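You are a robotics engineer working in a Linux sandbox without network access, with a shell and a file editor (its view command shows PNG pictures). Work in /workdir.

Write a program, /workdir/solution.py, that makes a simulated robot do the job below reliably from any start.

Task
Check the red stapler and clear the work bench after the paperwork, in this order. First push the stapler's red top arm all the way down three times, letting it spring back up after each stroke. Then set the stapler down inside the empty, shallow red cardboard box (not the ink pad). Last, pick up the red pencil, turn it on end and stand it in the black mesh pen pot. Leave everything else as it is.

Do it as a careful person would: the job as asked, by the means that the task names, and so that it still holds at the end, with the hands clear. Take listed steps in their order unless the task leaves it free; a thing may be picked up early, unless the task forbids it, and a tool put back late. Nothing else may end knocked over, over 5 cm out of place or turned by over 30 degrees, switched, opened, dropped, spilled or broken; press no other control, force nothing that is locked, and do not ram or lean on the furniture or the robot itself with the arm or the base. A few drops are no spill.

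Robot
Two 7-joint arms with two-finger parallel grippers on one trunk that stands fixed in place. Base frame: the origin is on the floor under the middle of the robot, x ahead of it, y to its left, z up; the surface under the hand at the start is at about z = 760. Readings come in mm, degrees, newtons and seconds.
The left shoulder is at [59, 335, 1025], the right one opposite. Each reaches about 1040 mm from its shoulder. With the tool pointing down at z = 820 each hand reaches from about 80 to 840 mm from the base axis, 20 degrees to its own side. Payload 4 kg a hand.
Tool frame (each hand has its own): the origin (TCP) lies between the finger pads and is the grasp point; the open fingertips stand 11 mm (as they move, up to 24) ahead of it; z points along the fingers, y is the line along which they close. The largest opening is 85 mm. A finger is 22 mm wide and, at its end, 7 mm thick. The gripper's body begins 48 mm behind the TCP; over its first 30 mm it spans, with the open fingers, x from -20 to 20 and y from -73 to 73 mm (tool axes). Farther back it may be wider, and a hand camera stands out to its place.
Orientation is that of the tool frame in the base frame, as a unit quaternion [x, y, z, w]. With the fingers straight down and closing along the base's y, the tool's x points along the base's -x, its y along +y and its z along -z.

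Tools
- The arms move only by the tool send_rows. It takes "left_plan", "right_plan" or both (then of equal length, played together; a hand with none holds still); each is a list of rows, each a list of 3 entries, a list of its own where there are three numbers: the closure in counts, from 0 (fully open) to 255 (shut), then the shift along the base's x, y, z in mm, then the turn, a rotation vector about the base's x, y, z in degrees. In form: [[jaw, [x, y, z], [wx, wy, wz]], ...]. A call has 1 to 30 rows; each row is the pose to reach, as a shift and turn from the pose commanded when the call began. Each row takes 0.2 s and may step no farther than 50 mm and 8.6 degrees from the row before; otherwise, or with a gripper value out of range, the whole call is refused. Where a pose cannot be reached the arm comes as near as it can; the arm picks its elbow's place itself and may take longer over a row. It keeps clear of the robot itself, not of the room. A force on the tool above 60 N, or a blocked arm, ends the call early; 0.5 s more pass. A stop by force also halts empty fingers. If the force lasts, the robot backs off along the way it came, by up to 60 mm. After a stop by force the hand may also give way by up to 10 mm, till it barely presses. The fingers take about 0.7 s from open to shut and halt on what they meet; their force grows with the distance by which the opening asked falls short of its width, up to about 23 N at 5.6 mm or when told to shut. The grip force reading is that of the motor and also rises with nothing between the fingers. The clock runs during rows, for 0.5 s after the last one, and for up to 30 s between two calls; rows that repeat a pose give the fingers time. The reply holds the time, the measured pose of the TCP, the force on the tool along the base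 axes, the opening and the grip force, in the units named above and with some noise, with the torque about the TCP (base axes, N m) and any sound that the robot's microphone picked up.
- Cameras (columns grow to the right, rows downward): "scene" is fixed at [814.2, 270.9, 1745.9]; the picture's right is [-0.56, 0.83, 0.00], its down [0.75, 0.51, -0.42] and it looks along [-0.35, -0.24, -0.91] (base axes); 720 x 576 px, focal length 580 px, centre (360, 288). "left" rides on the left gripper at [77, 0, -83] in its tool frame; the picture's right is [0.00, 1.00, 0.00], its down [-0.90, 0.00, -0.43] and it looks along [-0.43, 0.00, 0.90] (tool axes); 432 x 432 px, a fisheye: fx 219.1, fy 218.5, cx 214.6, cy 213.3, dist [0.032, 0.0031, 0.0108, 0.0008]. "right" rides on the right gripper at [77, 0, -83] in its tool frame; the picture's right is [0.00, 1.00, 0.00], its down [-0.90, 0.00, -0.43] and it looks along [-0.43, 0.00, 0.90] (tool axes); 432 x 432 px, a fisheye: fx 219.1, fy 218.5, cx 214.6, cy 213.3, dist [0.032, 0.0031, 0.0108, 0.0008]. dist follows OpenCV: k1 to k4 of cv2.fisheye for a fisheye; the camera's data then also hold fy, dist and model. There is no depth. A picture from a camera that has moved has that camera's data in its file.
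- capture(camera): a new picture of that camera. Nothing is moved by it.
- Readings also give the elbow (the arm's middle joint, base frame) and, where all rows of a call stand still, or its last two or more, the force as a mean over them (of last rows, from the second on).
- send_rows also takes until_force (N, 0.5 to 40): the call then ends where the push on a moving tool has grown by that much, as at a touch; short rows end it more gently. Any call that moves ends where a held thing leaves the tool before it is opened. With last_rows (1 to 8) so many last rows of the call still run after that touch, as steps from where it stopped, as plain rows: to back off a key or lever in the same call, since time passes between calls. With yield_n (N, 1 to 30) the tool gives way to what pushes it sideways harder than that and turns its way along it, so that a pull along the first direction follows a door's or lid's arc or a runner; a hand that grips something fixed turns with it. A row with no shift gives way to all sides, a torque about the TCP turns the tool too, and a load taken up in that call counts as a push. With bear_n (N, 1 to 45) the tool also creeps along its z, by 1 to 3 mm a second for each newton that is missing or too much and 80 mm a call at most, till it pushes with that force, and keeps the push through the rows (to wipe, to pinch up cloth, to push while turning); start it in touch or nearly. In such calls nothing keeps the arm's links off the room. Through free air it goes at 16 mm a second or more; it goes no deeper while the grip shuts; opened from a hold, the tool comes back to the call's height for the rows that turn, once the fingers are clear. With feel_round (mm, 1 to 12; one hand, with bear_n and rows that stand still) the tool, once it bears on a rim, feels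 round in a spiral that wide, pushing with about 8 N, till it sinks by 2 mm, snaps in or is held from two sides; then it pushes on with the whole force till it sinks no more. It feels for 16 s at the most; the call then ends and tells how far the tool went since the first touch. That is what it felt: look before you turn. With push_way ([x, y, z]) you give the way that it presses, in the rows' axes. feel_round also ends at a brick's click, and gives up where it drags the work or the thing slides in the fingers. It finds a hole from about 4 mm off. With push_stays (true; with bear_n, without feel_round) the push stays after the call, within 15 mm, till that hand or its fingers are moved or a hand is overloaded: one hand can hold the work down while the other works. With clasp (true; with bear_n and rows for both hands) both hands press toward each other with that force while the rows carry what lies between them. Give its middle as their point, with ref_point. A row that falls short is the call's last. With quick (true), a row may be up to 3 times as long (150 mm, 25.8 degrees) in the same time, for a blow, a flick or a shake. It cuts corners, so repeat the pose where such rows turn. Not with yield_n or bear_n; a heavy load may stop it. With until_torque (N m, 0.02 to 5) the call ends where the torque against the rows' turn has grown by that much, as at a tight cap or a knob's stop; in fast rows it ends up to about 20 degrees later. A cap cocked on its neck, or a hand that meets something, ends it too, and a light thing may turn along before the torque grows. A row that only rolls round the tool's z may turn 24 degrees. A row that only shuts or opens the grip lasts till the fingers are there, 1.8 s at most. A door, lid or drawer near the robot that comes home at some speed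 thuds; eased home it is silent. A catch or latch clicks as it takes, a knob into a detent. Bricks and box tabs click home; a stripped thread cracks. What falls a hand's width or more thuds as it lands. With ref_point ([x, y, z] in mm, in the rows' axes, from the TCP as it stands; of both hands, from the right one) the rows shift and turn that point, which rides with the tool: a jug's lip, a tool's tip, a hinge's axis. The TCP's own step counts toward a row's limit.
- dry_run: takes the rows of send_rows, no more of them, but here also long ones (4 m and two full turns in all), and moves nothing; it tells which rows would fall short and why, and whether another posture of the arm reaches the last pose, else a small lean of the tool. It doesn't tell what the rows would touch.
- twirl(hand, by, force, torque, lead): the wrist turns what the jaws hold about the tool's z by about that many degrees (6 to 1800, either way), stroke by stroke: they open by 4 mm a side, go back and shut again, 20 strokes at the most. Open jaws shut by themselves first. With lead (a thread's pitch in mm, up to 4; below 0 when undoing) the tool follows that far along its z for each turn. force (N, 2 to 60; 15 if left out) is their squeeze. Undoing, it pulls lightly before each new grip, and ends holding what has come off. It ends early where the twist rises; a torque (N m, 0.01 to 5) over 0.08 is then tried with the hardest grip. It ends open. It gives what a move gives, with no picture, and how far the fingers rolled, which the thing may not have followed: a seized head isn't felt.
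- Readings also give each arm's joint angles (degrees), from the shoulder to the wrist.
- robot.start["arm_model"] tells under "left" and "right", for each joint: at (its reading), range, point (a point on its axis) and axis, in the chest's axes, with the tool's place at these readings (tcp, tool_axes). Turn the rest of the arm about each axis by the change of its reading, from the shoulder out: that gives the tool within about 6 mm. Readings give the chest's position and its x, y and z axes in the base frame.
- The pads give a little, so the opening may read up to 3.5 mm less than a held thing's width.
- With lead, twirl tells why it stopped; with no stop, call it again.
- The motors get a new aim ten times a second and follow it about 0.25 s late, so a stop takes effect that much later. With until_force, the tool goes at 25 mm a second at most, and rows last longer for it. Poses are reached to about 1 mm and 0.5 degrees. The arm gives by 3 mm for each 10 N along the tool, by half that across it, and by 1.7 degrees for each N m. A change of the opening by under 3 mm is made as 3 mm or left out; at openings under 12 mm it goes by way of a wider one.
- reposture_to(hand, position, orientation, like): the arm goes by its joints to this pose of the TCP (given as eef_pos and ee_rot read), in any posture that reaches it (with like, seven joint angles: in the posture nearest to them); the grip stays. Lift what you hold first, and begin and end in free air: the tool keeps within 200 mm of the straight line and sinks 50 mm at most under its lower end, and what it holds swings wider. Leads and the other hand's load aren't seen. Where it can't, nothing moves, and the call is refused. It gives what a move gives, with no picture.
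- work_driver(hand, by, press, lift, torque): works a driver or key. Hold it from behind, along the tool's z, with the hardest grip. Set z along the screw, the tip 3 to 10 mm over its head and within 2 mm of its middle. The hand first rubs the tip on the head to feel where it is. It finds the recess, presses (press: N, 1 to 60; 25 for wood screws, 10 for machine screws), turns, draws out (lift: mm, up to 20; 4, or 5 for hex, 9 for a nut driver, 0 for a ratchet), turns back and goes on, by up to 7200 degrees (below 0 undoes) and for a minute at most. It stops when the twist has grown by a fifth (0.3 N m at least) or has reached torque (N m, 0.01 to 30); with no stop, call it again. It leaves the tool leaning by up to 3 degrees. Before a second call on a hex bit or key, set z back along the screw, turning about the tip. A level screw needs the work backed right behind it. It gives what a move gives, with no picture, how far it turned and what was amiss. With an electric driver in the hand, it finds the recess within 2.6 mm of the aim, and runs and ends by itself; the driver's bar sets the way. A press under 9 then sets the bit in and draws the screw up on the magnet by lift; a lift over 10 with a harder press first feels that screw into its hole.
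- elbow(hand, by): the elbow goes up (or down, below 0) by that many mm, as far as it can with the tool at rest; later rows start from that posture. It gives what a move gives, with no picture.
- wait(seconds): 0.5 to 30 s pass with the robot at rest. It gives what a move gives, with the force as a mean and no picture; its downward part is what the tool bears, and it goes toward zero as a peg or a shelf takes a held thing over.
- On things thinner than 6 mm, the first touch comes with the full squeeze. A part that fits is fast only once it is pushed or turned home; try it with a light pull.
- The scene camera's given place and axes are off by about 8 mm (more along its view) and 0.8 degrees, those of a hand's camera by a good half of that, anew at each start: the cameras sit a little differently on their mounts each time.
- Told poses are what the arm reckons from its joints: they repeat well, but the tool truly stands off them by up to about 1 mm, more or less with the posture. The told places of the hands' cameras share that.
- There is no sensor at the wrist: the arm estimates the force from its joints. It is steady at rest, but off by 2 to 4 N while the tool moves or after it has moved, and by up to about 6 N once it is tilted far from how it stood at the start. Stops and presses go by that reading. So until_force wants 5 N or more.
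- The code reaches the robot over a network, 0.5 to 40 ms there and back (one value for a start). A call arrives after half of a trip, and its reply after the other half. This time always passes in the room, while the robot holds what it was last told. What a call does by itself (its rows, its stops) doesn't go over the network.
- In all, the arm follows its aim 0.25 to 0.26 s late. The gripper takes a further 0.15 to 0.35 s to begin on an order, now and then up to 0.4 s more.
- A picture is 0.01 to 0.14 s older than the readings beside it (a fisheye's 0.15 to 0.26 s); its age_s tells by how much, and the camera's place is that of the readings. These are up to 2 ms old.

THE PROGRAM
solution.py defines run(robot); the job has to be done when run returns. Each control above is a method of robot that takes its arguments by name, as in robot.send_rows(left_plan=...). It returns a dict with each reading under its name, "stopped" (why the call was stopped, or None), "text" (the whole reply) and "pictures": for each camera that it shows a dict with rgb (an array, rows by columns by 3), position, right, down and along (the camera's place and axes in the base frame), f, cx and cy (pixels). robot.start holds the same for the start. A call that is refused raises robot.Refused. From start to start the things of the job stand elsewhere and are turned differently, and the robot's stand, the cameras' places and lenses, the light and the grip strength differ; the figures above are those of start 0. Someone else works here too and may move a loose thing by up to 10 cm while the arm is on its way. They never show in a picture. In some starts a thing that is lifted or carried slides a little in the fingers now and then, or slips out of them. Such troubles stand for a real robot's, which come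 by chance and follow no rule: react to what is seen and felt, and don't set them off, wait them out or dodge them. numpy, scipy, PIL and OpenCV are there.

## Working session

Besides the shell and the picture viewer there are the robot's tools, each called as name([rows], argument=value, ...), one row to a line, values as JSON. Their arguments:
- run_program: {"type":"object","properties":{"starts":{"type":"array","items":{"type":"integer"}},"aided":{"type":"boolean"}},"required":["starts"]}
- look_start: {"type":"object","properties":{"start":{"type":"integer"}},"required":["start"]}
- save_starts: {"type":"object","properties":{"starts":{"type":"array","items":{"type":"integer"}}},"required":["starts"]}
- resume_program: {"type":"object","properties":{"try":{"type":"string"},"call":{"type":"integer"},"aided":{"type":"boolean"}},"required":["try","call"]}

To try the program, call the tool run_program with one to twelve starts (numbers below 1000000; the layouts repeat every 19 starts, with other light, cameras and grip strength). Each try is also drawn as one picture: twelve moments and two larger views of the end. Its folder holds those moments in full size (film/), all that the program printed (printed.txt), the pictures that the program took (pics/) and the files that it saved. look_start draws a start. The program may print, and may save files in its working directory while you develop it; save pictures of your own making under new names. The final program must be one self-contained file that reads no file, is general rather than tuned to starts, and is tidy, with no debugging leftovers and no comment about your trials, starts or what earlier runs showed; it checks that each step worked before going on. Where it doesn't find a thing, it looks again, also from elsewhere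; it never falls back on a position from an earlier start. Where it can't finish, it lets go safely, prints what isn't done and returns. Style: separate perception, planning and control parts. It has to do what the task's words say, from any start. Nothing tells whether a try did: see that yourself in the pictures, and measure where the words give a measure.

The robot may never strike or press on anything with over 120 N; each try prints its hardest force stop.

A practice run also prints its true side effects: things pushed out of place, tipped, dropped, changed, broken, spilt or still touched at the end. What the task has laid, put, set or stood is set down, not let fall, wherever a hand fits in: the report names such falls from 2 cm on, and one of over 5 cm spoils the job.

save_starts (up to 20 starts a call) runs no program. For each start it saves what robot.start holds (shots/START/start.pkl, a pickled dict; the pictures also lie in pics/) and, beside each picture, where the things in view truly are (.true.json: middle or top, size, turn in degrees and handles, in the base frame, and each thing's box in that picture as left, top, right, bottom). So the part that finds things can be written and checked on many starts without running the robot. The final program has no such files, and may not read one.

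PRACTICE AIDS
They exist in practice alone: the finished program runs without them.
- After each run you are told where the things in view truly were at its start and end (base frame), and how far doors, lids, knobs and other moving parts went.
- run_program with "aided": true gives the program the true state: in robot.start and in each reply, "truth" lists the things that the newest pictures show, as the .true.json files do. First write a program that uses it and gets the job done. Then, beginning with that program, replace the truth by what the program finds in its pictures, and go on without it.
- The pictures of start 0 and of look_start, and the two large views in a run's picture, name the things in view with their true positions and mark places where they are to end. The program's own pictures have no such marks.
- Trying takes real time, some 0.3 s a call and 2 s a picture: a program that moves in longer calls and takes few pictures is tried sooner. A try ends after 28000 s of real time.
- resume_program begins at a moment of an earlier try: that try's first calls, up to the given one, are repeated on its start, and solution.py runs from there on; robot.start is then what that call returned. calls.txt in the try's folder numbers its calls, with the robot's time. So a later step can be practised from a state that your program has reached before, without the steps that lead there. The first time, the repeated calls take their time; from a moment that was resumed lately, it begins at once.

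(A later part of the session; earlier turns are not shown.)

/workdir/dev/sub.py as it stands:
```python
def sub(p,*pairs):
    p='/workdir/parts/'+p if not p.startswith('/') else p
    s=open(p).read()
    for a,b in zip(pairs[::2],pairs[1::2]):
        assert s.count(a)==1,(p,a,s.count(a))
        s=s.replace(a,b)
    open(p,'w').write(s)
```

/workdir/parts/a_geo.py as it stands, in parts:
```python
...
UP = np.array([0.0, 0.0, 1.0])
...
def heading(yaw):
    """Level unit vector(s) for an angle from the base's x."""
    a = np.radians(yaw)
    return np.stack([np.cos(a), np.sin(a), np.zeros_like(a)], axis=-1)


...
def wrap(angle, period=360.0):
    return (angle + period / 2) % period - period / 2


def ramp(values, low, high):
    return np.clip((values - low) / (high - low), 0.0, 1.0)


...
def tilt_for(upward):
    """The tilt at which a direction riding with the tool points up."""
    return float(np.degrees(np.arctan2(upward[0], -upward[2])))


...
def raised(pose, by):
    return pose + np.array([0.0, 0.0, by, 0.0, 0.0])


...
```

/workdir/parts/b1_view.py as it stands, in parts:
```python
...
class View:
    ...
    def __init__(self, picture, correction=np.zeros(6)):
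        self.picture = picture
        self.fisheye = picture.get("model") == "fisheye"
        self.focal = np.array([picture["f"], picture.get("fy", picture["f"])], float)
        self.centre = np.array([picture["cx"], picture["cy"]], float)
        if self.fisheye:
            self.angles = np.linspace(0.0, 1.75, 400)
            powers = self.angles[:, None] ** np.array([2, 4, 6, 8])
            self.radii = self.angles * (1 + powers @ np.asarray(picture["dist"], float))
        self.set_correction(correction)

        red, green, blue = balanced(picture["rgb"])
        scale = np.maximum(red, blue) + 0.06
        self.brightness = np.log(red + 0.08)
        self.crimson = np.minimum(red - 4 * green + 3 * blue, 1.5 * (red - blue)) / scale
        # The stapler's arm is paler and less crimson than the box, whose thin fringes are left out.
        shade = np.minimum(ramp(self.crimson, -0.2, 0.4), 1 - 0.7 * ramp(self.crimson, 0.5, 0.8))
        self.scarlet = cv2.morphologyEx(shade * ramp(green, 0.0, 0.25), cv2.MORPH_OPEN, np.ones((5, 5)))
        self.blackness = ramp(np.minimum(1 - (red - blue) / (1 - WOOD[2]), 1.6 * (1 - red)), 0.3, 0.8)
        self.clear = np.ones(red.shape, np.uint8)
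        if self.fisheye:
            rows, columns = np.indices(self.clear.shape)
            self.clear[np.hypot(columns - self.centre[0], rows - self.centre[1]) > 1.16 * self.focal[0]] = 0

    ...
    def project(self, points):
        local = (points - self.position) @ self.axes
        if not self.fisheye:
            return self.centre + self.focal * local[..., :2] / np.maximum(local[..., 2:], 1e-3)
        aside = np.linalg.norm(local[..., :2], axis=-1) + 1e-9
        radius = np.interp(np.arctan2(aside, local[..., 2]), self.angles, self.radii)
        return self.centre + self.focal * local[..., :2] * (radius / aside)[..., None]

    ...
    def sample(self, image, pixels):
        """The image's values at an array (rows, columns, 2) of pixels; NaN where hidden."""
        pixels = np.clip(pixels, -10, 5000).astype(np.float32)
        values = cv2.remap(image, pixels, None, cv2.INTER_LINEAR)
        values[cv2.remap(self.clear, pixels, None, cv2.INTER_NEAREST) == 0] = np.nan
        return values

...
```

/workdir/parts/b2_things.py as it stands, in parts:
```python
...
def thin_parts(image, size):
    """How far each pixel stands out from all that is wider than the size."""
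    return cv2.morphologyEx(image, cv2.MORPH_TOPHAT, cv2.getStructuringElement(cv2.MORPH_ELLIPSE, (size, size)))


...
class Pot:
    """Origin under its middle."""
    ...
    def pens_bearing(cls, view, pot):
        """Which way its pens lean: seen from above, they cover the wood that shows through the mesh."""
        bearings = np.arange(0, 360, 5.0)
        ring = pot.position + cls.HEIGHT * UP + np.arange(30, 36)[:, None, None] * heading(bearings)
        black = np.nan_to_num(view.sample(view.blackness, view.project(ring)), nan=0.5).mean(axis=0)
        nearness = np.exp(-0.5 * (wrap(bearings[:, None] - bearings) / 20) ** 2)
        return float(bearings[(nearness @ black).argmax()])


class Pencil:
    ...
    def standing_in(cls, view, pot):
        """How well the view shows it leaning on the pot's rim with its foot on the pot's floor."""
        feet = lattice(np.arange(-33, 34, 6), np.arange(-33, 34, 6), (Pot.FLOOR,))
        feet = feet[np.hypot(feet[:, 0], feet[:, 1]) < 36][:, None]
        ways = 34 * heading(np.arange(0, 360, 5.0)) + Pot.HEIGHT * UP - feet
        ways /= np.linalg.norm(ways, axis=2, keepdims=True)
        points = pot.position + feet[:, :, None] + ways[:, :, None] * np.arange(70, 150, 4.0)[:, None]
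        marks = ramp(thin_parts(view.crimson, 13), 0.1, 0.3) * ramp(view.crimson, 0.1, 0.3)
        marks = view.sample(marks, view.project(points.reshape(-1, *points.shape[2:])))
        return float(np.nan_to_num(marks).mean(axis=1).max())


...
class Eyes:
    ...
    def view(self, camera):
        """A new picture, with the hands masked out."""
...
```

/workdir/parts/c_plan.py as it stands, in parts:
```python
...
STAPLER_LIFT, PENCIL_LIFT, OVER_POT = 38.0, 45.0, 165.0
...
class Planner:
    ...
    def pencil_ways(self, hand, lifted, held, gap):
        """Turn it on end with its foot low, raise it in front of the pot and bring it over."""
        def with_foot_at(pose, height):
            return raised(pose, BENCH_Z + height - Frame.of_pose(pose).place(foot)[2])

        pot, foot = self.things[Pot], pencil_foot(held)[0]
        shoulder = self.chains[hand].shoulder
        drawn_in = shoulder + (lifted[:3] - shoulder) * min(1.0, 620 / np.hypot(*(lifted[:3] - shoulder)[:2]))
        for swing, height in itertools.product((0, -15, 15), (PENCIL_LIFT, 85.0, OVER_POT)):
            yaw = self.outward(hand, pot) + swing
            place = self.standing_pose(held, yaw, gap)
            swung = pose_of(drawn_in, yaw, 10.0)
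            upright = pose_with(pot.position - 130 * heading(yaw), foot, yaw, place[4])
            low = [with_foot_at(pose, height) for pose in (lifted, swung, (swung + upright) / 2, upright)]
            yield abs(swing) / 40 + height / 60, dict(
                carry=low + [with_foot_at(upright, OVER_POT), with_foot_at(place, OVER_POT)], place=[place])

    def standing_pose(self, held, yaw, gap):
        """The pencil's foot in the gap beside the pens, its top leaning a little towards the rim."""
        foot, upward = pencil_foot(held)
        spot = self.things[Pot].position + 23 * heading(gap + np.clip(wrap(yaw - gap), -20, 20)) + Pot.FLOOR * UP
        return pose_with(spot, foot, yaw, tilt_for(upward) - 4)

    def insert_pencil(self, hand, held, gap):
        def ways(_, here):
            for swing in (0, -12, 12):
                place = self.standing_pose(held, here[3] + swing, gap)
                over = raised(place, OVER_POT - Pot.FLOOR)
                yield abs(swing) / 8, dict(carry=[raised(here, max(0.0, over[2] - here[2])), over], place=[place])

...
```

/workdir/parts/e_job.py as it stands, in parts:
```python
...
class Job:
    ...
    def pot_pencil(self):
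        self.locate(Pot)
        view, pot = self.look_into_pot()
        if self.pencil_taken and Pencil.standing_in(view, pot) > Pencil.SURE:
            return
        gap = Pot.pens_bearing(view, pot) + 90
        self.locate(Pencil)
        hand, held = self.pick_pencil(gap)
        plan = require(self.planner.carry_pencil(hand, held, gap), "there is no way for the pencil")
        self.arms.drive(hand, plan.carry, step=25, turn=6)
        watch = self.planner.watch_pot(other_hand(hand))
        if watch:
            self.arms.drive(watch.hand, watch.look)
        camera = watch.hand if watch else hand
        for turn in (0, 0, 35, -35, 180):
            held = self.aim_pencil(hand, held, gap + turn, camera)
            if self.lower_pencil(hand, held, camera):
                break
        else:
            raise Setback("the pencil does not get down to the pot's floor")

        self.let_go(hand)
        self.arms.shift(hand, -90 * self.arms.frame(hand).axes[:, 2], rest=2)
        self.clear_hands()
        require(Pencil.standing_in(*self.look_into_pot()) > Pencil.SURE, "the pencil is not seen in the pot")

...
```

```bash
cd /workdir/dev && python - <<'EOF'
from sub import sub
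sub('b1_view.py',
'''        self.crimson = ''','''        self.warmth = np.log(np.maximum(red - blue, 0) + 0.08)
        self.redness = (red - green) / scale
        self.crimson = ''')
sub('b2_things.py',
'''        ring = pot.position + cls.HEIGHT * UP + np.arange(30, 36)[:, None, None] * heading(bearings)
        black = np.nan_to_num(view.sample(view.blackness, view.project(ring)), nan=0.5).mean(axis=0)
        nearness = np.exp(-0.5 * (wrap(bearings[:, None] - bearings) / 20) ** 2)
        return float(bearings[(nearness @ black).argmax()])
''','''        ring = pot.position + cls.HEIGHT * UP + np.arange(31, 37)[:, None, None] * heading(bearings)
        warmth = np.nan_to_num(view.sample(view.warmth, view.project(ring)), nan=-1.5).mean(axis=0)
        apart = np.abs(wrap(bearings[:, None] - bearings))
        within, beside = apart <= 15, (apart >= 30) & (apart <= 45)
        return float(bearings[((beside / beside.sum() - within / within.sum()) @ warmth).argmax()])
''',
'''np.arange(70, 150, 4.0)[:, None]
        marks = ramp(thin_parts(view.crimson, 13), 0.1, 0.3) * ramp(view.crimson, 0.1, 0.3)
        marks = view.sample(marks, view.project(points.reshape(-1, *points.shape[2:])))
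        return float(np.nan_to_num(marks).mean(axis=1).max())
''','''np.arange(70, 146, 4.0)[:, None]
        redness = view.sample(view.redness, view.project(points.reshape(-1, *points.shape[2:])))
        return float(ramp(np.nan_to_num(redness), 0.35, 0.5).mean(axis=1).max())
''')
sub('c_plan.py',
'''        """The pencil's foot in the gap beside the pens, its top leaning a little towards the rim."""''',
'''        """The pencil's foot in the gap beside the pens, its top leaning away from the hand, towards the rim."""''',
'''tilt_for(upward) - 4)''','''tilt_for(upward) - 6)''',
'''            for swing in (0, -12, 12):
                place = self.standing_pose(held, here[3] + swing, gap)
                over = raised(place, OVER_POT - Pot.FLOOR)
                yield abs(swing) / 8, dict(''','''            for swing in (0, -12, 12):
                place = self.standing_pose(held, here[3] + swing, gap)
                over = raised(place, OVER_POT - Pot.FLOOR)
                yield abs(swing) / 8, dict(''',
'''            yield abs(swing) / 40 + height / 60, dict(''','''            yield max(0.0, abs(wrap(yaw - gap)) - 20) / 30 + abs(swing) / 60 + height / 60, dict(''')
sub('e_job.py',
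'''        gap = Pot.pens_bearing(view, pot) + 90
''','''        gap = wrap(Pot.pens_bearing(view, pot) + 90, 180)    # of the two, the one away from the robot
''')
EOF
sed -n 1,200p tplan.py; cd /workdir && dev/build.sh dev/wrap.py
```

```text
from P import *
import os,time; os.chdir('/workdir')
from tab import truth
class Fake:
    def __init__(s,S):
        s.ch={h:Kinematics(S,h) for h in HANDS}; s.q={h:np.radians(S[h+'_joint angles']) for h in HANDS}
        s.p={h:pose_of(S[h+'_eef_pos'],-180*SIDE[h]) for h in HANDS}; s.home={}
    def pose(s,h): return s.p[h].copy()
    def joints(s,h): return s.q[h]
    def drive(s,h,*routes):
        for r in routes:
            for g in r:
                for p in np.linspace(s.p[h],g,1+row_count(g-s.p[h],20,4))[1:]:
                    s.q[h]=s.ch[h].follow(s.q[h][None],p[None,:3],tool_axes(p[3:4],p[4:5]))[0][0]
                s.p[h]=g.copy()
def things_of(s):
    T=list(truth(s).values()); t=lambda n: find(T,n) or find(T,n,'top')
    xy=lambda n:(t(n).get('centre') or t(n)['top'])[:2]
    return {Stapler:Frame.level([*xy('stapler'),760],t('stapler')['yaw']+180),Box:Frame.level([*xy('red card box'),760],t('red card box')['yaw']+90),
      Pot:Frame.level([*xy('pen pot'),760],0),Pencil:Frame.level([*xy('pencil'),764],t('pencil')['yaw'])}
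def trial(s,rng=None):
    S=pickle.load(open(f'shots/{s}/start.pkl','rb')); A=Fake(S); T=things_of(s); P=Planner(S,A,T); out=[]
    spots=bare_spots(mkview(('s','scene',S,S)),relay_spots(T[Pencil]),180,100)
    if rng is not None:
        K=THINGS[rng.integers(4)]; a=rng.uniform(0,360); T[K]=Frame.level(T[K].position+rng.uniform(40,100)*heading(a),T[K].yaw+rng.uniform(-50,50)); out.append(K.NAME+str(T[K].position[:2].round()))
    def park(h):
        p=A.pose(h); A.drive(h,[raised(p,max(0,950-p[2]))]); pl=P.reach(h,park_pose(h))
        if pl: A.drive(h,pl.move)
        else: out.append('noparkroute')
        q=A.home.setdefault(h,A.q[h].copy()); d=np.degrees(np.abs(q-A.q[h])).max()
        if d>15 or not pl: A.q[h]=q.copy(); A.p[h]=park_pose(h); out.append('swing%d'%d)
    def note(n,pl):
        if not pl: out.append(n+':NONE'); raise StopIteration
        out.append('%s:%s%.1f'%(n,pl.hand[0],pl.cost)); return pl
    t0=time.time()
    try:
        for h in HANDS: park(h)
        if rng is None:
          for h in HANDS:
            for l in lookouts(h): pl=P.reach(h,l); A.drive(h,pl.move) if pl else out.append('nolookout')
            park(h)
        pl=note('press',P.press(HANDS)); A.drive(pl.hand,pl.look,pl.ready); out[-1]+='t%d'%pl.ready[-1][4]; park(pl.hand)
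        goal=Frame.level(T[Box].position+4*UP,T[Box].yaw)
        def mv(hands,goal):
            pl=note('mv',P.move_stapler(hands,goal)); h=pl.hand; A.drive(h,pl.look,pl.grip,pl.lift); held=Frame.of_pose(pl.grip[-1]).holding(T[Stapler]); out[-1]+='t%d'%pl.grip[-1][4]
            pl=note('c',P.carry_stapler(h,held,goal)); A.drive(h,pl.carry,pl.place); T[Stapler]=Frame.of_pose(A.pose(h)).carrying(held); park(h)
        if not P.move_stapler(HANDS,goal):
            r=P.relay(spots,goal)
            if not r: note('relay',None)
            mv([r[0]],r[1])
        mv(HANDS,goal)
        pl=note('top',P.view_pot()); A.drive(pl.hand,pl.look); park(pl.hand)
        pl=note('pen',P.move_pencil(HANDS,-15)); h=pl.hand; A.drive(h,pl.look,pl.ready,pl.grip,pl.lift); held=Frame.of_pose(pl.grip[-1]).holding(T[Pencil]); out[-1]+='P' if held.axes[0,0]<0 else 'E'
        pl=note('c',P.carry_pencil(h,held,-15)); A.drive(h,pl.carry); out[-1]+='h%d'%(pl.carry[0][2]-786)
        w=P.watch_pot(other_hand(h))
        if w: A.drive(w.hand,note('w',w).look); out[-1]+='t%d'%w.look[-1][4]
        else: out.append('NOWATCH')
        pl=note('ins',P.insert_pencil(h,held,-15)); A.drive(h,pl.carry,pl.place); p=A.pose(h); p[:3]-=90*tool_axes(p[3],p[4])[:,2]; A.drive(h,[p])
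        for x in sorted(HANDS,key=lambda x:-A.pose(x)[2]): park(x)
    except StopIteration: pass
    print(s,'%.0fs'%(time.time()-t0),' '.join(out),flush=True)
if __name__=='__main__':
    if len(sys.argv)>1:
        rng=np.random.default_rng(int(sys.argv[1]))
        for s in range(38): trial(s%19,rng)
    else:
        for s in range(19): trial(s)
ok
```

run_program(starts=[1,2,3,4,9,10], aided=true)

```text
start 1: the program ran to its end; ended at 289 s after 180 calls; force stops 0; side effects: none; picture: runs/009_start1/film.png
truly, at the start (base frame, mm): stapler arm middle [698.0, -232.0, 801.0], turned to -0.0 degrees (shut 0.0, open 9.0); stapler middle [698.0, -231.0, 776.0], turned -72.0 degrees; red box top [670.0, 298.0, 764.0], turned 16.0 degrees; pencil middle [613.0, -71.0, 764.0], turned -150.0 degrees; pen pot top [870.0, 150.0, 764.0], turned -90.0 degrees; red card box middle [670.0, 298.0, 773.0], turned 16.0 degrees; new paperback middle [858.0, -208.0, 782.0], turned -97.0 degrees; paperback book middle [855.0, -210.0, 768.0], turned -84.0 degrees
truly, at the end (base frame, mm): stapler arm middle [671.0, 296.0, 805.0], turned to -0.0 degrees (shut 0.0, open 9.0); stapler middle [670.0, 297.0, 780.0], turned -74.0 degrees; pencil middle [903.0, 144.0, 850.0], turned -13.0 degrees; pen pot top [872.0, 149.0, 764.0], turned -91.0 degrees; red card box middle [670.0, 298.0, 773.0], turned 16.0 degrees
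truly, parts that move: stapler arm turns from 0 (shut) to 9 (open) degrees: -0 at the start, -0 to 9 on the way, -0 at the end; left bench drawer slides from 0 (shut) to 320 (open) mm: 0 at the start, 0 to 0 on the way, 0 at the end; right bench drawer slides from 0 (shut) to 320 (open) mm: 0 at the start, 0 to 0 on the way, 0 at the end; disc player play key slides from 0 (shut) to 2 (open) mm: -0 at the start, -0 to -0 on the way, -0 at the end; disc player skip key slides from 0 (shut) to 2 (open) mm: -0 at the start, -0 to -0 on the way, -0 at the end; disc player open catch slides from 0 (shut) to 6 (open) mm: -0 at the start, -0 to -0 on the way, -0 at the end
Trying to stand the pencil in the pot: stopped in row 3 (left hand): the held thing left the tool; the commanded pose is now the measured one.
The job is done.

start 2: the program ran to its end; ended at 264 s after 158 calls; force stops 0; side effects: none; picture: runs/009_start2/film.png
truly, at the start (base frame, mm): stapler arm middle [639.0, -136.0, 801.0], turned to -0.0 degrees (shut 0.0, open 9.0); stapler middle [638.0, -137.0, 776.0], turned 65.0 degrees; red box top [555.0, 212.0, 764.0], turned -89.0 degrees; pencil middle [533.0, -184.0, 764.0], turned 63.0 degrees; pen pot top [820.0, 200.0, 764.0], turned -90.0 degrees; red card box middle [555.0, 212.0, 773.0], turned -89.0 degrees
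truly, at the end (base frame, mm): stapler arm middle [557.0, 212.0, 805.0], turned to -0.0 degrees (shut 0.0, open 9.0); stapler middle [556.0, 212.0, 780.0], turned 1.0 degrees; pencil middle [826.0, 222.0, 839.0], turned 125.0 degrees; pen pot top [822.0, 200.0, 764.0], turned -89.0 degrees; red card box middle [555.0, 212.0, 773.0], turned -89.0 degrees
truly, parts that move: stapler arm turns from 0 (shut) to 9 (open) degrees: -0 at the start, -0 to 9 on the way, -0 at the end; left bench drawer slides from 0 (shut) to 320 (open) mm: 0 at the start, 0 to 0 on the way, 0 at the end; right bench drawer slides from 0 (shut) to 320 (open) mm: 0 at the start, 0 to 0 on the way, 0 at the end; disc player play key slides from 0 (shut) to 2 (open) mm: -0 at the start, -0 to -0 on the way, -0 at the end; disc player skip key slides from 0 (shut) to 2 (open) mm: -0 at the start, -0 to -0 on the way, -0 at the end; disc player open catch slides from 0 (shut) to 6 (open) mm: -0 at the start, -0 to -0 on the way, -0 at the end
Trying to set the stapler in the box: the stapler is not where it was.
Trying to stand the pencil in the pot: the pencil is not where it was.
The job is done.

start 3: the program ran to its end; ended at 207 s after 127 calls; force stops 0; side effects: none; picture: runs/009_start3/film.png
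truly, at the start (base frame, mm): stapler arm middle [630.0, 15.0, 801.0], turned to -0.0 degrees (shut 0.0, open 9.0); stapler middle [631.0, 16.0, 776.0], turned -143.0 degrees; red box top [579.0, 244.0, 764.0], turned -5.0 degrees; pencil middle [596.0, -266.0, 764.0], turned -47.0 degrees; pen pot top [870.0, 150.0, 764.0], turned -90.0 degrees; red card box middle [579.0, 244.0, 773.0], turned -5.0 degrees
truly, at the end (base frame, mm): stapler arm middle [579.0, 243.0, 805.0], turned to -0.0 degrees (shut 0.0, open 9.0); stapler middle [580.0, 245.0, 780.0], turned -95.0 degrees; pencil middle [902.0, 153.0, 850.0], turned -165.0 degrees; pen pot top [870.0, 150.0, 764.0], turned -90.0 degrees; red card box middle [579.0, 244.0, 773.0], turned -5.0 degrees
truly, parts that move: stapler arm turns from 0 (shut) to 9 (open) degrees: -0 at the start, -0 to 9 on the way, -0 at the end; left bench drawer slides from 0 (shut) to 320 (open) mm: 0 at the start, 0 to 0 on the way, 0 at the end; right bench drawer slides from 0 (shut) to 320 (open) mm: 0 at the start, 0 to 0 on the way, 0 at the end; disc player play key slides from 0 (shut) to 2 (open) mm: -0 at the start, -0 to -0 on the way, -0 at the end; disc player skip key slides from 0 (shut) to 2 (open) mm: -0 at the start, -0 to -0 on the way, -0 at the end; disc player open catch slides from 0 (shut) to 6 (open) mm: -0 at the start, -0 to -0 on the way, -0 at the end
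The job is done.

start 4: the program ran to its end; ended at 445 s after 316 calls; force stops 0; side effects: none; picture: runs/009_start4/film.png
truly, at the start (base frame, mm): stapler arm middle [583.0, -159.0, 801.0], turned to -0.0 degrees (shut 0.0, open 9.0); stapler middle [583.0, -158.0, 776.0], turned -73.0 degrees; red box top [511.0, 264.0, 764.0], turned -130.0 degrees; pencil middle [553.0, 27.0, 764.0], turned -161.0 degrees; pen pot top [770.0, 200.0, 764.0], turned -90.0 degrees; red card box middle [511.0, 264.0, 773.0], turned -130.0 degrees; pen middle [758.0, 196.0, 825.0], turned -100.0 degrees; pen middle [775.0, 192.0, 824.0], turned -104.0 degrees; pen pot middle [770.0, 200.0, 809.0], turned -90.0 degrees; new paperback middle [758.0, -158.0, 782.0], turned -97.0 degrees
truly, at the end (base frame, mm): stapler arm middle [519.0, 258.0, 805.0], turned to -0.0 degrees (shut 0.0, open 9.0); stapler middle [518.0, 259.0, 780.0], turned -41.0 degrees; pencil middle [803.0, 200.0, 849.0], turned 151.0 degrees; pen pot top [771.0, 200.0, 764.0], turned -90.0 degrees; red card box middle [515.0, 262.0, 773.0], turned -131.0 degrees
truly, parts that move: stapler arm turns from 0 (shut) to 9 (open) degrees: -0 at the start, -0 to 9 on the way, -0 at the end; left bench drawer slides from 0 (shut) to 320 (open) mm: 0 at the start, 0 to 0 on the way, 0 at the end; right bench drawer slides from 0 (shut) to 320 (open) mm: 0 at the start, 0 to 0 on the way, 0 at the end; disc player play key slides from 0 (shut) to 2 (open) mm: -0 at the start, -0 to -0 on the way, -0 at the end; disc player skip key slides from 0 (shut) to 2 (open) mm: -0 at the start, -0 to -0 on the way, -0 at the end; disc player open catch slides from 0 (shut) to 6 (open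) mm: -0 at the start, -0 to -0 on the way, -0 at the end; disc player lid turns from 0 (shut) to 100 (open) degrees: 0.1 at the start, 0.1 to 0.1 on the way, 0.1 at the end
Trying to set the stapler in the box: the stapler has slid down in the fingers.
Trying to set the stapler in the box: the stapler has slid down in the fingers.
Trying to set the stapler in the box: the stapler is not where it was.
Trying to set the stapler in the box: the stapler does not come to stand on its goal.
Trying to set the stapler in the box: the stapler has slid down in the fingers.
The job is done.

start 9: the program ran to its end; ended at 248 s after 164 calls; force stops 0; side effects: none; picture: runs/009_start9/film.png
truly, at the start (base frame, mm): stapler arm middle [647.0, -245.0, 801.0], turned to -0.0 degrees (shut 0.0, open 9.0); stapler middle [648.0, -244.0, 776.0], turned -148.0 degrees; red box top [570.0, 309.0, 764.0], turned -31.0 degrees; pencil middle [664.0, -57.0, 764.0], turned 164.0 degrees; pen pot top [820.0, 150.0, 764.0], turned -90.0 degrees; red card box middle [570.0, 309.0, 773.0], turned -31.0 degrees; pen middle [808.0, 146.0, 825.0], turned -100.0 degrees; pen middle [825.0, 142.0, 824.0], turned -104.0 degrees; pen pot middle [820.0, 150.0, 809.0], turned -90.0 degrees; left bench drawer middle [689.0, 395.0, 645.0], slid to 0.0 (shut 0.0, open 320.0)
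truly, at the end (base frame, mm): stapler arm middle [570.0, 311.0, 805.0], turned to -0.0 degrees (shut 0.0, open 9.0); stapler middle [571.0, 312.0, 780.0], turned -121.0 degrees; red box top [571.0, 309.0, 764.0], turned -31.0 degrees; pencil middle [664.0, -57.0, 764.0], turned 164.0 degrees; pen pot top [820.0, 150.0, 764.0], turned -90.0 degrees; red card box middle [571.0, 309.0, 773.0], turned -31.0 degrees
truly, parts that move: stapler arm turns from 0 (shut) to 9 (open) degrees: -0 at the start, -0 to 9 on the way, -0 at the end; left bench drawer slides from 0 (shut) to 320 (open) mm: 0 at the start, 0 to 0 on the way, 0 at the end; right bench drawer slides from 0 (shut) to 320 (open) mm: 0 at the start, 0 to 0 on the way, 0 at the end; disc player play key slides from 0 (shut) to 2 (open) mm: -0 at the start, -0 to -0 on the way, -0 at the end; disc player skip key slides from 0 (shut) to 2 (open) mm: -0 at the start, -0 to -0 on the way, -0 at the end; disc player open catch slides from 0 (shut) to 6 (open) mm: -0 at the start, -0 to -0 on the way, -0 at the end
Trying to set the stapler in the box: the fingers met something beside the stapler.
Trying to stand the pencil in the pot: the pencil is out of reach.
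Trying to stand the pencil in the pot: the pencil is out of reach.
Trying to stand the pencil in the pot: the pencil is out of reach.
Trying to stand the pencil in the pot: the pencil is out of reach.
Trying to stand the pencil in the pot: the pencil is out of reach.
Trying to stand the pencil in the pot: the pencil is out of reach.
Trying to stand the pencil in the pot: the pencil is out of reach.
Trying to stand the pencil in the pot: the pencil is out of reach.
Trying to stand the pencil in the pot: the pencil is out of reach.
Trying to stand the pencil in the pot: the pencil is out of reach.
Not done: stand the pencil in the pot.

start 10: the program ran to its end; ended at 278 s after 209 calls; force stops 0; side effects: none; picture: runs/009_start10/film.png
truly, at the start (base frame, mm): stapler arm middle [688.0, -187.0, 801.0], turned to -0.0 degrees (shut 0.0, open 9.0); stapler middle [688.0, -185.0, 776.0], turned -92.0 degrees; red box top [590.0, 0.0, 764.0], turned -177.0 degrees; pencil middle [680.0, -340.0, 764.0], turned -39.0 degrees; pen pot top [870.0, 100.0, 764.0], turned -90.0 degrees; red card box middle [590.0, 0.0, 773.0], turned -177.0 degrees; pen middle [858.0, 96.0, 825.0], turned -100.0 degrees; pen middle [875.0, 92.0, 824.0], turned -104.0 degrees; pen pot middle [870.0, 100.0, 809.0], turned -90.0 degrees; recipe card middle [845.0, -90.0, 761.0], turned -86.0 degrees
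truly, at the end (base frame, mm): stapler arm middle [590.0, 0.0, 805.0], turned to -0.0 degrees (shut 0.0, open 9.0); stapler middle [590.0, 2.0, 780.0], turned -85.0 degrees; red box top [591.0, 4.0, 764.0], turned -177.0 degrees; pencil middle [680.0, -340.0, 764.0], turned -39.0 degrees; pen pot top [870.0, 100.0, 764.0], turned -90.0 degrees; red card box middle [591.0, 4.0, 773.0], turned -177.0 degrees; pen middle [858.0, 96.0, 825.0], turned -100.0 degrees; pen middle [875.0, 92.0, 824.0], turned -104.0 degrees; recipe card middle [845.0, -90.0, 761.0], turned -86.0 degrees; pen pot middle [870.0, 100.0, 809.0], turned -90.0 degrees
truly, parts that move: stapler arm turns from 0 (shut) to 9 (open) degrees: -0 at the start, -0 to 9 on the way, -0 at the end; left bench drawer slides from 0 (shut) to 320 (open) mm: 0 at the start, 0 to 0 on the way, 0 at the end; iron heat dial turns from 0 (shut) to 270 (open) degrees: 0 at the start, 0 to 0 on the way, 0 at the end; right bench drawer slides from 0 (shut) to 320 (open) mm: 0 at the start, 0 to 0 on the way, 0 at the end; disc player play key slides from 0 (shut) to 2 (open) mm: -0 at the start, -0 to -0 on the way, -0 at the end; disc player skip key slides from 0 (shut) to 2 (open) mm: -0 at the start, -0 to -0 on the way, -0 at the end; disc player open catch slides from 0 (shut) to 6 (open) mm: -0 at the start, -0 to -0 on the way, -0 at the end
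Trying to set the stapler in the box: the stapler has slid down in the fingers.
Trying to set the stapler in the box: the stapler does not sit right in the fingers.
Trying to set the stapler in the box: the box is not under the hand.
Trying to set the stapler in the box: the stapler does not sit right in the fingers.
Trying to set the stapler in the box: the stapler is not where it was set.
Trying to set the stapler in the box: the right arm fell short.
Trying to set the stapler in the box: the right arm fell short.
Trying to set the stapler in the box: the right arm fell short.
Trying to set the stapler in the box: the right arm fell short.
Trying to set the stapler in the box: the right arm fell short.
Trying to clear the hands: the right arm fell short.
Trying to clear the hands: the right arm fell short.
Trying to clear the hands: the right arm fell short.
Trying to clear the hands: the right arm fell short.
Trying to clear the hands: the right arm fell short.
Trying to clear the hands: the right arm fell short.
Trying to clear the hands: the right arm fell short.
Trying to clear the hands: the right arm fell short.
Trying to clear the hands: the right arm fell short.
Trying to clear the hands: the right arm fell short.
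Not done: set the stapler in the box; stand the pencil in the pot; clear the hands.
```

```bash
cd /workdir && cat > dev/n.sh <<'EOF'
#!/bin/bash
# n.sh run from-pattern count
sed 's/ *q\[[^]]*\]//; s/stopped in row [0-9]* ([a-z]* hand): the force on the tool changed.*\[/TOUCH [/; s/  */ /g' runs/$1/notes.txt | awk -v p="$2" '$0~p{f=1} f' | grep -v "\[park\]\|plan reach\| pic " | cut -c1-140 | head -${3:-100}
EOF
chmod +x dev/n.sh; dev/n.sh 009_start10 "plan move_stapler" 190 | grep -v "keep pen\|keep pencil"
```

```text
 plan move_stapler right 0.6
#66 104.0 r 14 [ 689.9 -185. 899.6] F[-1.6 0.6 -0.2] op 85.2 [approach]
 keep stapler 0.96 at [ 690.7 -184.8 760. ] yaw 87 ERR [0.2 0.3 0. 0.1]
 plan move_stapler right 0.2
#68 105.5 r 2 [ 689.8 -185. 899.7] F[-1.8 0.5 -0.2] op 62.4 [pick_stapler]
#69 106.8 r 4 [ 691. -184.4 852.8] F[0. 0.6 0.3] op 62.4 [pick_stapler]
#70 110.0 r 5g [ 691. -184.7 785.1] F[ 0.1 0. -0.7] op 62.4 [pick_stapler]
 unmoved True stapler 0.97 at [ 691.3 -186.1 758.5] yaw 87 ERR [-1. -0.3 -1.5 -0.3] was [ 690.7 -184.8 760. ]
#72 111.5 r 2 [ 690.7 -184.7 785. ] F[ 0.1 0.2 -0.4] op 37.9 [pick_stapler]
#73 113.0 r 5 [ 691. -184.7 823.5] F[ 0.5 0.9 -3.8] op 37.9 [pick_stapler]
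 held stapler 0.96 at [ 691.7 -187.1 797.3] yaw 87 ERR [-2. -0.8 -0.7 -0.4] moved [-2.4 -0.9 -1.2] pitch -1.2
 plan carry_stapler right 0.1
#75 114.0 r 2 [ 685. -172.5 826.3] F[-0.7 -0.7 -1.2] op 38.4 [move_stapler]
#76 115.0 r 2 [ 670.8 -148.3 825.8] F[ 1.9 -2.9 5.8] op 35.5 [move_stapler]
 held stapler 0.89 at [ 671.7 -146.9 758.1] yaw 88 ERR [ 0.2 -0.7 -1.9 -0.4] moved [ 3.4 0.4 -41.5] pitch -0.1
PRINT Trying to set the stapler in the box: the stapler has slid down in the fingers.
#78 116.0 r 4g [ 670.5 -148.6 825.7] F[-0.4 0.1 0.3] op 35.5 TOUCH [clear_hands]
#79 117.5 r 2 [ 670.6 -148.6 825.7] F[-0.3 0.2 0.5] op 58.0 [let_go]
 keep stapler 0.78 at [ 670. -146.9 760. ] yaw 88 ERR [0.1 1. 0. 0.4]
 keep red card box 0.95 at [591.1 -2. 759.4] yaw 94
 plan move_stapler right 0.5
#84 128.7 r 14 [ 669.8 -146.9 899.9] F[-0.3 1.3 -1.1] op 85.2 [approach]
 keep stapler 0.96 at [ 671.1 -146.8 760. ] yaw 88 ERR [ 0.2 -0.1 0. 0.1]
 plan move_stapler right 0.2
#86 130.2 r 2 [ 669.8 -146.9 900. ] F[-0.3 1.2 -1.1] op 61.9 [pick_stapler]
#87 131.5 r 4 [ 671.4 -146.5 852.8] F[-2.2 0. 0.4] op 61.9 [pick_stapler]
#88 134.7 r 5g [ 671.3 -146.6 784.8] F[-1.4 -0.4 0. ] op 61.9 [pick_stapler]
 unmoved True stapler 0.93 at [ 671.6 -148. 758.6] yaw 88 ERR [-0.9 -0.6 -1.4 -0.2] was [ 671.1 -146.8 760. ]
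#90 136.8 r 2 [ 671.2 -146.6 785.2] F[-1. 0.2 -0.4] op 37.9 [pick_stapler]
#91 138.3 r 5 [ 671.7 -146.8 823.4] F[-1. -0.9 -1.7] op 37.9 [pick_stapler]
 held stapler 0.94 at [ 672.3 -149. 796.9] yaw 88 ERR [-1.9 -0.4 -1.1 -0.4] moved [-2.2 -0.8 -1.5] pitch -1.2
 plan carry_stapler right 0.1
#93 139.4 r 2 [ 664.1 -133.6 824.5] F[-1.2 -0.2 -2.7] op 37.9 [move_stapler]
#94 140.3 r 2 [ 649.4 -107.6 824.5] F[-0.9 0.4 -1.7] op 37.9 [move_stapler]
#95 142.5 r 2 [634.2 -81.2 825.4] F[-0.4 0.2 2.2] op 35.2 [move_stapler]
 held stapler 0.38 at [638.5 -81.2 769.2] yaw 90 ERR [ 4.8 -4.5 -16.8 -0.3] tilt 21 moved [ 1.2 -3.8 -29.6] pitch 7.9
PRINT Trying to set the stapler in the box: the stapler does not sit right in the fingers.
#97 143.3 r 4g [633.9 -81.5 825.2] F[-0.7 -0.3 0. ] op 35.2 TOUCH [clear_hands]
#98 145.6 r 2 [634.8 -80.8 826. ] F[-0.7 -1. 0.1] op 57.6 [let_go]
 keep stapler 0.93 at [628.2 -89.6 760. ] yaw 95 ERR [ -3.6 5.8 -25. 5. ] tilt 21
 keep red card box 0.75 at [590.9 -0.8 759.7] yaw 94
 plan move_stapler right 0.5
#103 157.3 r 15 [628.6 -89.3 899.6] F[-0.9 0.9 0.3] op 85.2 [approach]
 keep stapler 0.93 at [633.6 -80. 786.3] yaw 90 ERR [6. 0.4 1.3 0.4] tilt 21
 plan move_stapler right 0.4
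#105 158.8 r 2 [628.6 -89.4 899.8] F[-0.7 0.8 0.3] op 62.4 [pick_stapler]
#106 159.9 r 3 [633.6 -89.8 877.7] F[-0.9 1.4 0.5] op 62.4 [pick_stapler]
#107 163.2 r 5g [633.7 -89.6 809.1] F[-0.2 0.3 1.6] op 62.4 [pick_stapler]
 unmoved True stapler 0.73 at [636. -81.2 784.1] yaw 92 ERR [ 4.8 -2. -0.9 2. ] tilt 21 was [633.6 -80. 786.3]
#109 164.7 r 2 [633.8 -89.6 809.6] F[-0.2 0.2 1.6] op 39.1 [pick_stapler]
#110 166.2 r 5 [633.7 -89.6 846.8] F[-1. 0. -4.4] op 39.1 [pick_stapler]
 held stapler 0.72 at [636. -82.1 819.7] yaw 92 ERR [ 3.9 -2.1 -3.3 0.6] tilt 21 moved [-3.1 -2.7 -2.9] pitch 21.9
 plan carry_stapler right 0.3
#112 167.4 r 2 [634.5 -84.6 836.6] F[-1.1 0. -2.6] op 39.1 [move_stapler]
#113 168.3 r 2 [632.8 -78.3 826.3] F[-0.5 0.9 -3.6] op 39.1 [move_stapler]
#114 169.2 r 2 [619.2 -52.9 825.9] F[-1.2 -0.8 -2.2] op 39.1 [move_stapler]
#115 170.1 r 2 [603.1 -24.9 825.5] F[-0.5 0.7 -3.4] op 39.1 [move_stapler]
#116 171.1 r 2 [588.3 2.1 825.8] F[-0.8 0.1 -2.4] op 39.1 [move_stapler]
#117 172.0 r 2 [588.4 2.5 826.7] F[-1.3 1.1 -2.8] op 39.1 [move_stapler]
 held stapler 0.62 at [593.2 1.8 797.3] yaw 96 ERR [-1.5 -4.1 -4.7 2.5] tilt 1 moved [ 2.2 -2.3 -1.5] pitch 1.5
 keep red card box 0.63 at [590.2 -0.9 757. ] yaw 93 ERR [1.9 0.1 0. 0.2]
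 plan carry_stapler right 0.5
#119 173.0 r 2 [585.5 1. 827.5] F[-1.4 0.3 -3.7] op 39.1 [move_stapler]
#120 173.9 r 2 [586. 0.7 827. ] F[-2.7 0.8 -4.1] op 39.1 [move_stapler]
#121 176.3 r 4g [586. 0.6 792.3] F[ 0.1 0.2 -3.8] op 39.1 TOUCH [move_stapler]
 held stapler 0.70 at [591.2 -2.2 754.8] yaw 94 ERR [ -3.2 -5.2 -12.2 3.6] tilt 2 moved [-1.2 -0.4 -8. ] pitch 4.2
 REJECT red card box 0.49 at [590.8 -0.2 757.8] yaw 93 ERR [2.3 0.7 0. 0.3]
 REJECT red card box 0.49 at [590.8 -0.2 757.9] yaw 93 ERR [2.3 0.7 0. 0.3]
PRINT Trying to set the stapler in the box: the box is not under the hand.
#123 177.4 r 2 [585.6 1.2 815.6] F[-0.9 1. -4.7] op 39.1 [clear_hands]
#124 178.3 r 2 [585.6 1. 827. ] F[ 0. 1.1 -4.1] op 39.1 [clear_hands]
#125 179.2 r 2 [588.2 2.5 827. ] F[ 0.2 2. -4.2] op 39.1 [clear_hands]
#126 180.1 r 2 [588.8 2.1 825.7] F[-1.2 1.7 -4.3] op 39.1 [clear_hands]
#127 181.0 r 2 [603. -25. 826.2] F[-1.2 1.1 -2.5] op 39.1 [clear_hands]
#128 181.9 r 2 [615.2 -46.2 825.2] F[-0.7 0.3 -2.9] op 39.1 [clear_hands]
#129 182.8 r 2 [626.3 -64.6 826.8] F[-0.2 0.4 -4. ] op 39.1 [clear_hands]
#130 183.8 r 2 [632.4 -81.8 830.8] F[-0.1 1.7 -3.7] op 39.1 [clear_hands]
#131 184.8 r 2 [634.1 -86.9 842. ] F[-0.6 -0.3 -3.6] op 39.1 [clear_hands]
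#132 185.9 r 2 [634.2 -90. 846.3] F[-0.7 0.2 -3.1] op 39.1 [clear_hands]
#133 186.6 r 1 [633.5 -88.9 846.3] F[-0.6 0.3 -2.6] op 39.1 [clear_hands]
#134 189.0 r 5g [633.5 -89.4 809.9] F[-1.1 0.7 -2. ] op 39.1 TOUCH [clear_hands]
#135 190.3 r 2 [633.6 -89.4 809.9] F[-0.7 1. -0.1] op 61.6 [let_go]
 keep stapler 0.91 at [628. -88. 760.] yaw 95 ERR [ -2.9 6.1 -25. 4.3] tilt 21
 keep red card box 0.74 at [591.5 0.1 759.5] yaw 94
 plan move_stapler right 0.5
#140 202.2 r 15 [628.1 -88. 899.8] F[-0.5 0.8 -1. ] op 85.2 [approach]
 keep stapler 0.95 at [634. -78.7 786.1] yaw 91 ERR [ 6.3 -0.1 1.1 -0.5] tilt 21
 plan move_stapler right 0.4
#142 203.9 r 2 [628. -88. 900.] F[-0.5 0.8 -0.9] op 62.4 [pick_stapler]
#143 205.1 r 3 [633.9 -88.1 877. ] F[-0.4 0.8 0.6] op 62.4 [pick_stapler]
#144 208.3 r 5g [633.6 -88. 808.7] F[0.3 0.4 0. ] op 62.4 [pick_stapler]
 unmoved True stapler 0.69 at [634.4 -79.9 783.4] yaw 91 ERR [ 5.1 -0.5 -1.6 -0.3] tilt 21 was [634. -78.7 786.1]
#146 209.8 r 2 [633.7 -87.9 809.8] F[-0.2 0.6 0.5] op 39.1 [pick_stapler]
#147 211.3 r 5 [633.8 -88. 847.7] F[-0.5 -1.3 -2.8] op 39.1 [pick_stapler]
 held stapler 0.66 at [636. -82.1 818.9] yaw 91 ERR [ 2.9 -2.1 -4.1 0. ] tilt 21 moved [-5.4 -2.3 -3.9] pitch 21.6
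 plan carry_stapler right 0.3
#149 212.4 r 2 [634.3 -82.8 837.3] F[-0.4 0.2 -2.5] op 39.1 [move_stapler]
#150 213.3 r 2 [633.2 -76.1 827.6] F[-0.1 -0.1 -2.8] op 39.1 [move_stapler]
#151 214.2 r 2 [618.8 -50.5 825.7] F[ 0.3 -1.1 -3.5] op 39.1 [move_stapler]
#152 215.1 r 2 [603.6 -22.2 827.5] F[-0.4 -0.3 -3.8] op 39.1 [move_stapler]
#153 216.0 r 2 [589.6 5. 827. ] F[ 0.9 -0.1 -3.5] op 39.1 [move_stapler]
#154 216.9 r 2 [589.1 5.9 825.9] F[ 1. 0.7 -3.6] op 39.1 [move_stapler]
 held stapler 0.59 at [589.9 6.8 790.3] yaw 91 ERR [ 1.7 -1. -10.7 -1.8] tilt 1 moved [ 5.7 1.1 -6.6] pitch 7.0
PRINT Trying to set the stapler in the box: the stapler does not sit right in the fingers.
#156 217.9 r 2 [589.2 4.3 827.5] F[ 0.2 0.8 -4.5] op 39.1 [clear_hands]
#157 218.8 r 2 [603.4 -22.6 827.4] F[ 0.6 1. -3.4] op 39.1 [clear_hands]
#158 219.7 r 2 [615.5 -42.4 827.1] F[-1.3 1.5 -3.2] op 39.1 [clear_hands]
#159 220.7 r 2 [626.3 -64. 826.5] F[-1.3 0.9 -3.5] op 39.1 [clear_hands]
#160 221.7 r 2 [633.5 -79.2 831.7] F[ 0.4 1.4 -4.8] op 39.1 [clear_hands]
#161 222.8 r 2 [634.1 -85.3 843.6] F[ 0. 0.9 -2.1] op 39.1 [clear_hands]
#162 223.7 r 2 [633.9 -88.1 847.1] F[-0.5 -0.1 -2.5] op 39.1 [clear_hands]
#163 224.4 r 1 [633.9 -87.8 847.3] F[-0.4 0.1 -2.2] op 39.1 [clear_hands]
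#164 226.8 r 5g [633.8 -88.2 810. ] F[-0.1 -0.4 -1.9] op 38.9 TOUCH [clear_hands]
#165 228.3 r 2 [633.9 -88.2 810. ] F[ 0.3 -0.4 0.3] op 61.6 [let_go]
 keep stapler 0.92 at [628.4 -88.4 760. ] yaw 96 ERR [ -3.3 5.7 -25. 4.9] tilt 21
 keep red card box 0.75 at [591.4 0.1 759.6] yaw 93
 plan move_stapler right 0.5
#170 240.4 r 15 [628.5 -88.3 899.6] F[-1.5 -0.1 0. ] op 85.2 [approach]
 keep stapler 0.94 at [634.3 -78.8 786.5] yaw 91 ERR [ 6.2 -0.4 1.5 0.3] tilt 21
 plan move_stapler right 0.4
#172 242.1 r 2 [628.5 -88.3 899.6] F[-1.6 -0.1 -0.1] op 62.4 [pick_stapler]
#173 243.3 r 3 [634.2 -88. 877.9] F[-1.5 0.6 -0.7] op 62.4 [pick_stapler]
#174 246.5 r 5g [634.4 -88.4 808.8] F[-1.3 -0.4 0.2] op 62.4 [pick_stapler]
 unmoved True stapler 0.75 at [635.9 -80.2 783.5] yaw 93 ERR [ 4.8 -2. -1.5 1.6] tilt 21 was [634.3 -78.8 786.5]
#176 248.6 r 2 [634.5 -88.4 809.9] F[-0.8 -0.1 -0.5] op 39.1 [pick_stapler]
#177 250.1 r 5 [634.7 -88.6 847.8] F[ 0.4 0.1 -3.2] op 39.1 [pick_stapler]
 held stapler 0.68 at [637.2 -81.2 819.9] yaw 92 ERR [ 3.7 -2.3 -3.1 1.3] tilt 21 moved [-3.6 -2.8 -3.6] pitch 21.6
 plan carry_stapler right 0.3
#179 251.1 r 2 [634.4 -82.8 837.3] F[ 0. 1.1 -2.8] op 38.9 [move_stapler]
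#180 252.2 r 2 [633.8 -77.8 826.6] F[ 0.2 2.6 -3.5] op 38.9 [move_stapler]
#181 253.1 r 2 [619.9 -50.9 826. ] F[ 0.7 0.7 -2.2] op 38.9 [move_stapler]
#182 254.0 r 2 [603.4 -24. 826.3] F[-0.7 -0.4 -3.5] op 38.9 [move_stapler]
#183 254.9 r 2 [588.4 4.2 826.9] F[ 0.7 1. -4.5] op 38.9 [move_stapler]
#184 255.8 r 2 [589.1 3.4 827.5] F[ 0.4 1.7 -3.9] op 38.9 [move_stapler]
 held stapler 0.65 at [590.1 5.7 791.3] yaw 91 ERR [ 1.7 -1.2 -10.7 -2. ] tilt 1 moved [ 5.7 1.6 -7.6] pitch 6.8
 keep red card box 0.76 at [590.8 0.7 757.2] yaw 93 ERR [1.3 0.7 0. 0.3]
 plan carry_stapler right 2.3
#186 256.9 r 2 [588.9 2.4 833.3] F[ 0. 1.4 -3.8] op 38.9 [move_stapler]
#187 257.8 r 2 [589.7 2.9 834.5] F[-0.2 -0.2 -2.9] op 38.9 [move_stapler]
#188 260.1 r 4g [589.3 2. 798.1] F[ 0.3 1.1 -1.7] op 38.9 TOUCH [move_stapler]
 held stapler 0.69 at [594.6 -1.4 768.7] yaw 97 ERR [-2.8 -4.4 -4.3 2.2] tilt 7 moved [-2.1 -3.9 6.8] pitch -4.3
 keep red card box 0.70 at [591.7 1.1 757.6] yaw 93 ERR [2. 0.6 0. 0.1]
#190 261.5 r 2 [589.6 2.5 798.6] F[-0.1 0.9 -0.9] op 61.2 [let_go]
#191 264.0 r 10 [589.6 2.7 913.1] F[-0.2 0.9 -2.3] op 61.2 [move_stapler]
 REJECT stapler 0.37 at [591.6 -1.5 768.6] yaw 95 ERR [-3.6 -1.3 4.6 -0.5]
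PRINT Trying to set the stapler in the box: the stapler is not where it was set.
PRINT Trying to set the stapler in the box: the right arm fell short.
PRINT Trying to set the stapler in the box: the right arm fell short.
PRINT Trying to set the stapler in the box: the right arm fell short.
PRINT Trying to set the stapler in the box: the right arm fell short.
PRINT Trying to set the stapler in the box: the right arm fell short.
PRINT Trying to clear the hands: the right arm fell short.
PRINT Trying to clear the hands: the right arm fell short.
PRINT Trying to clear the hands: the right arm fell short.
PRINT Trying to clear the hands: the right arm fell short.
PRINT Trying to clear the hands: the right arm fell short.
PRINT Trying to clear the hands: the right arm fell short.
PRINT Trying to clear the hands: the right arm fell short.
PRINT Trying to clear the hands: the right arm fell short.
PRINT Trying to clear the hands: the right arm fell short.
PRINT Trying to clear the hands: the right arm fell short.
PRINT Not done: set the stapler in the box; stand the pencil in the pot; clear the hands.
```

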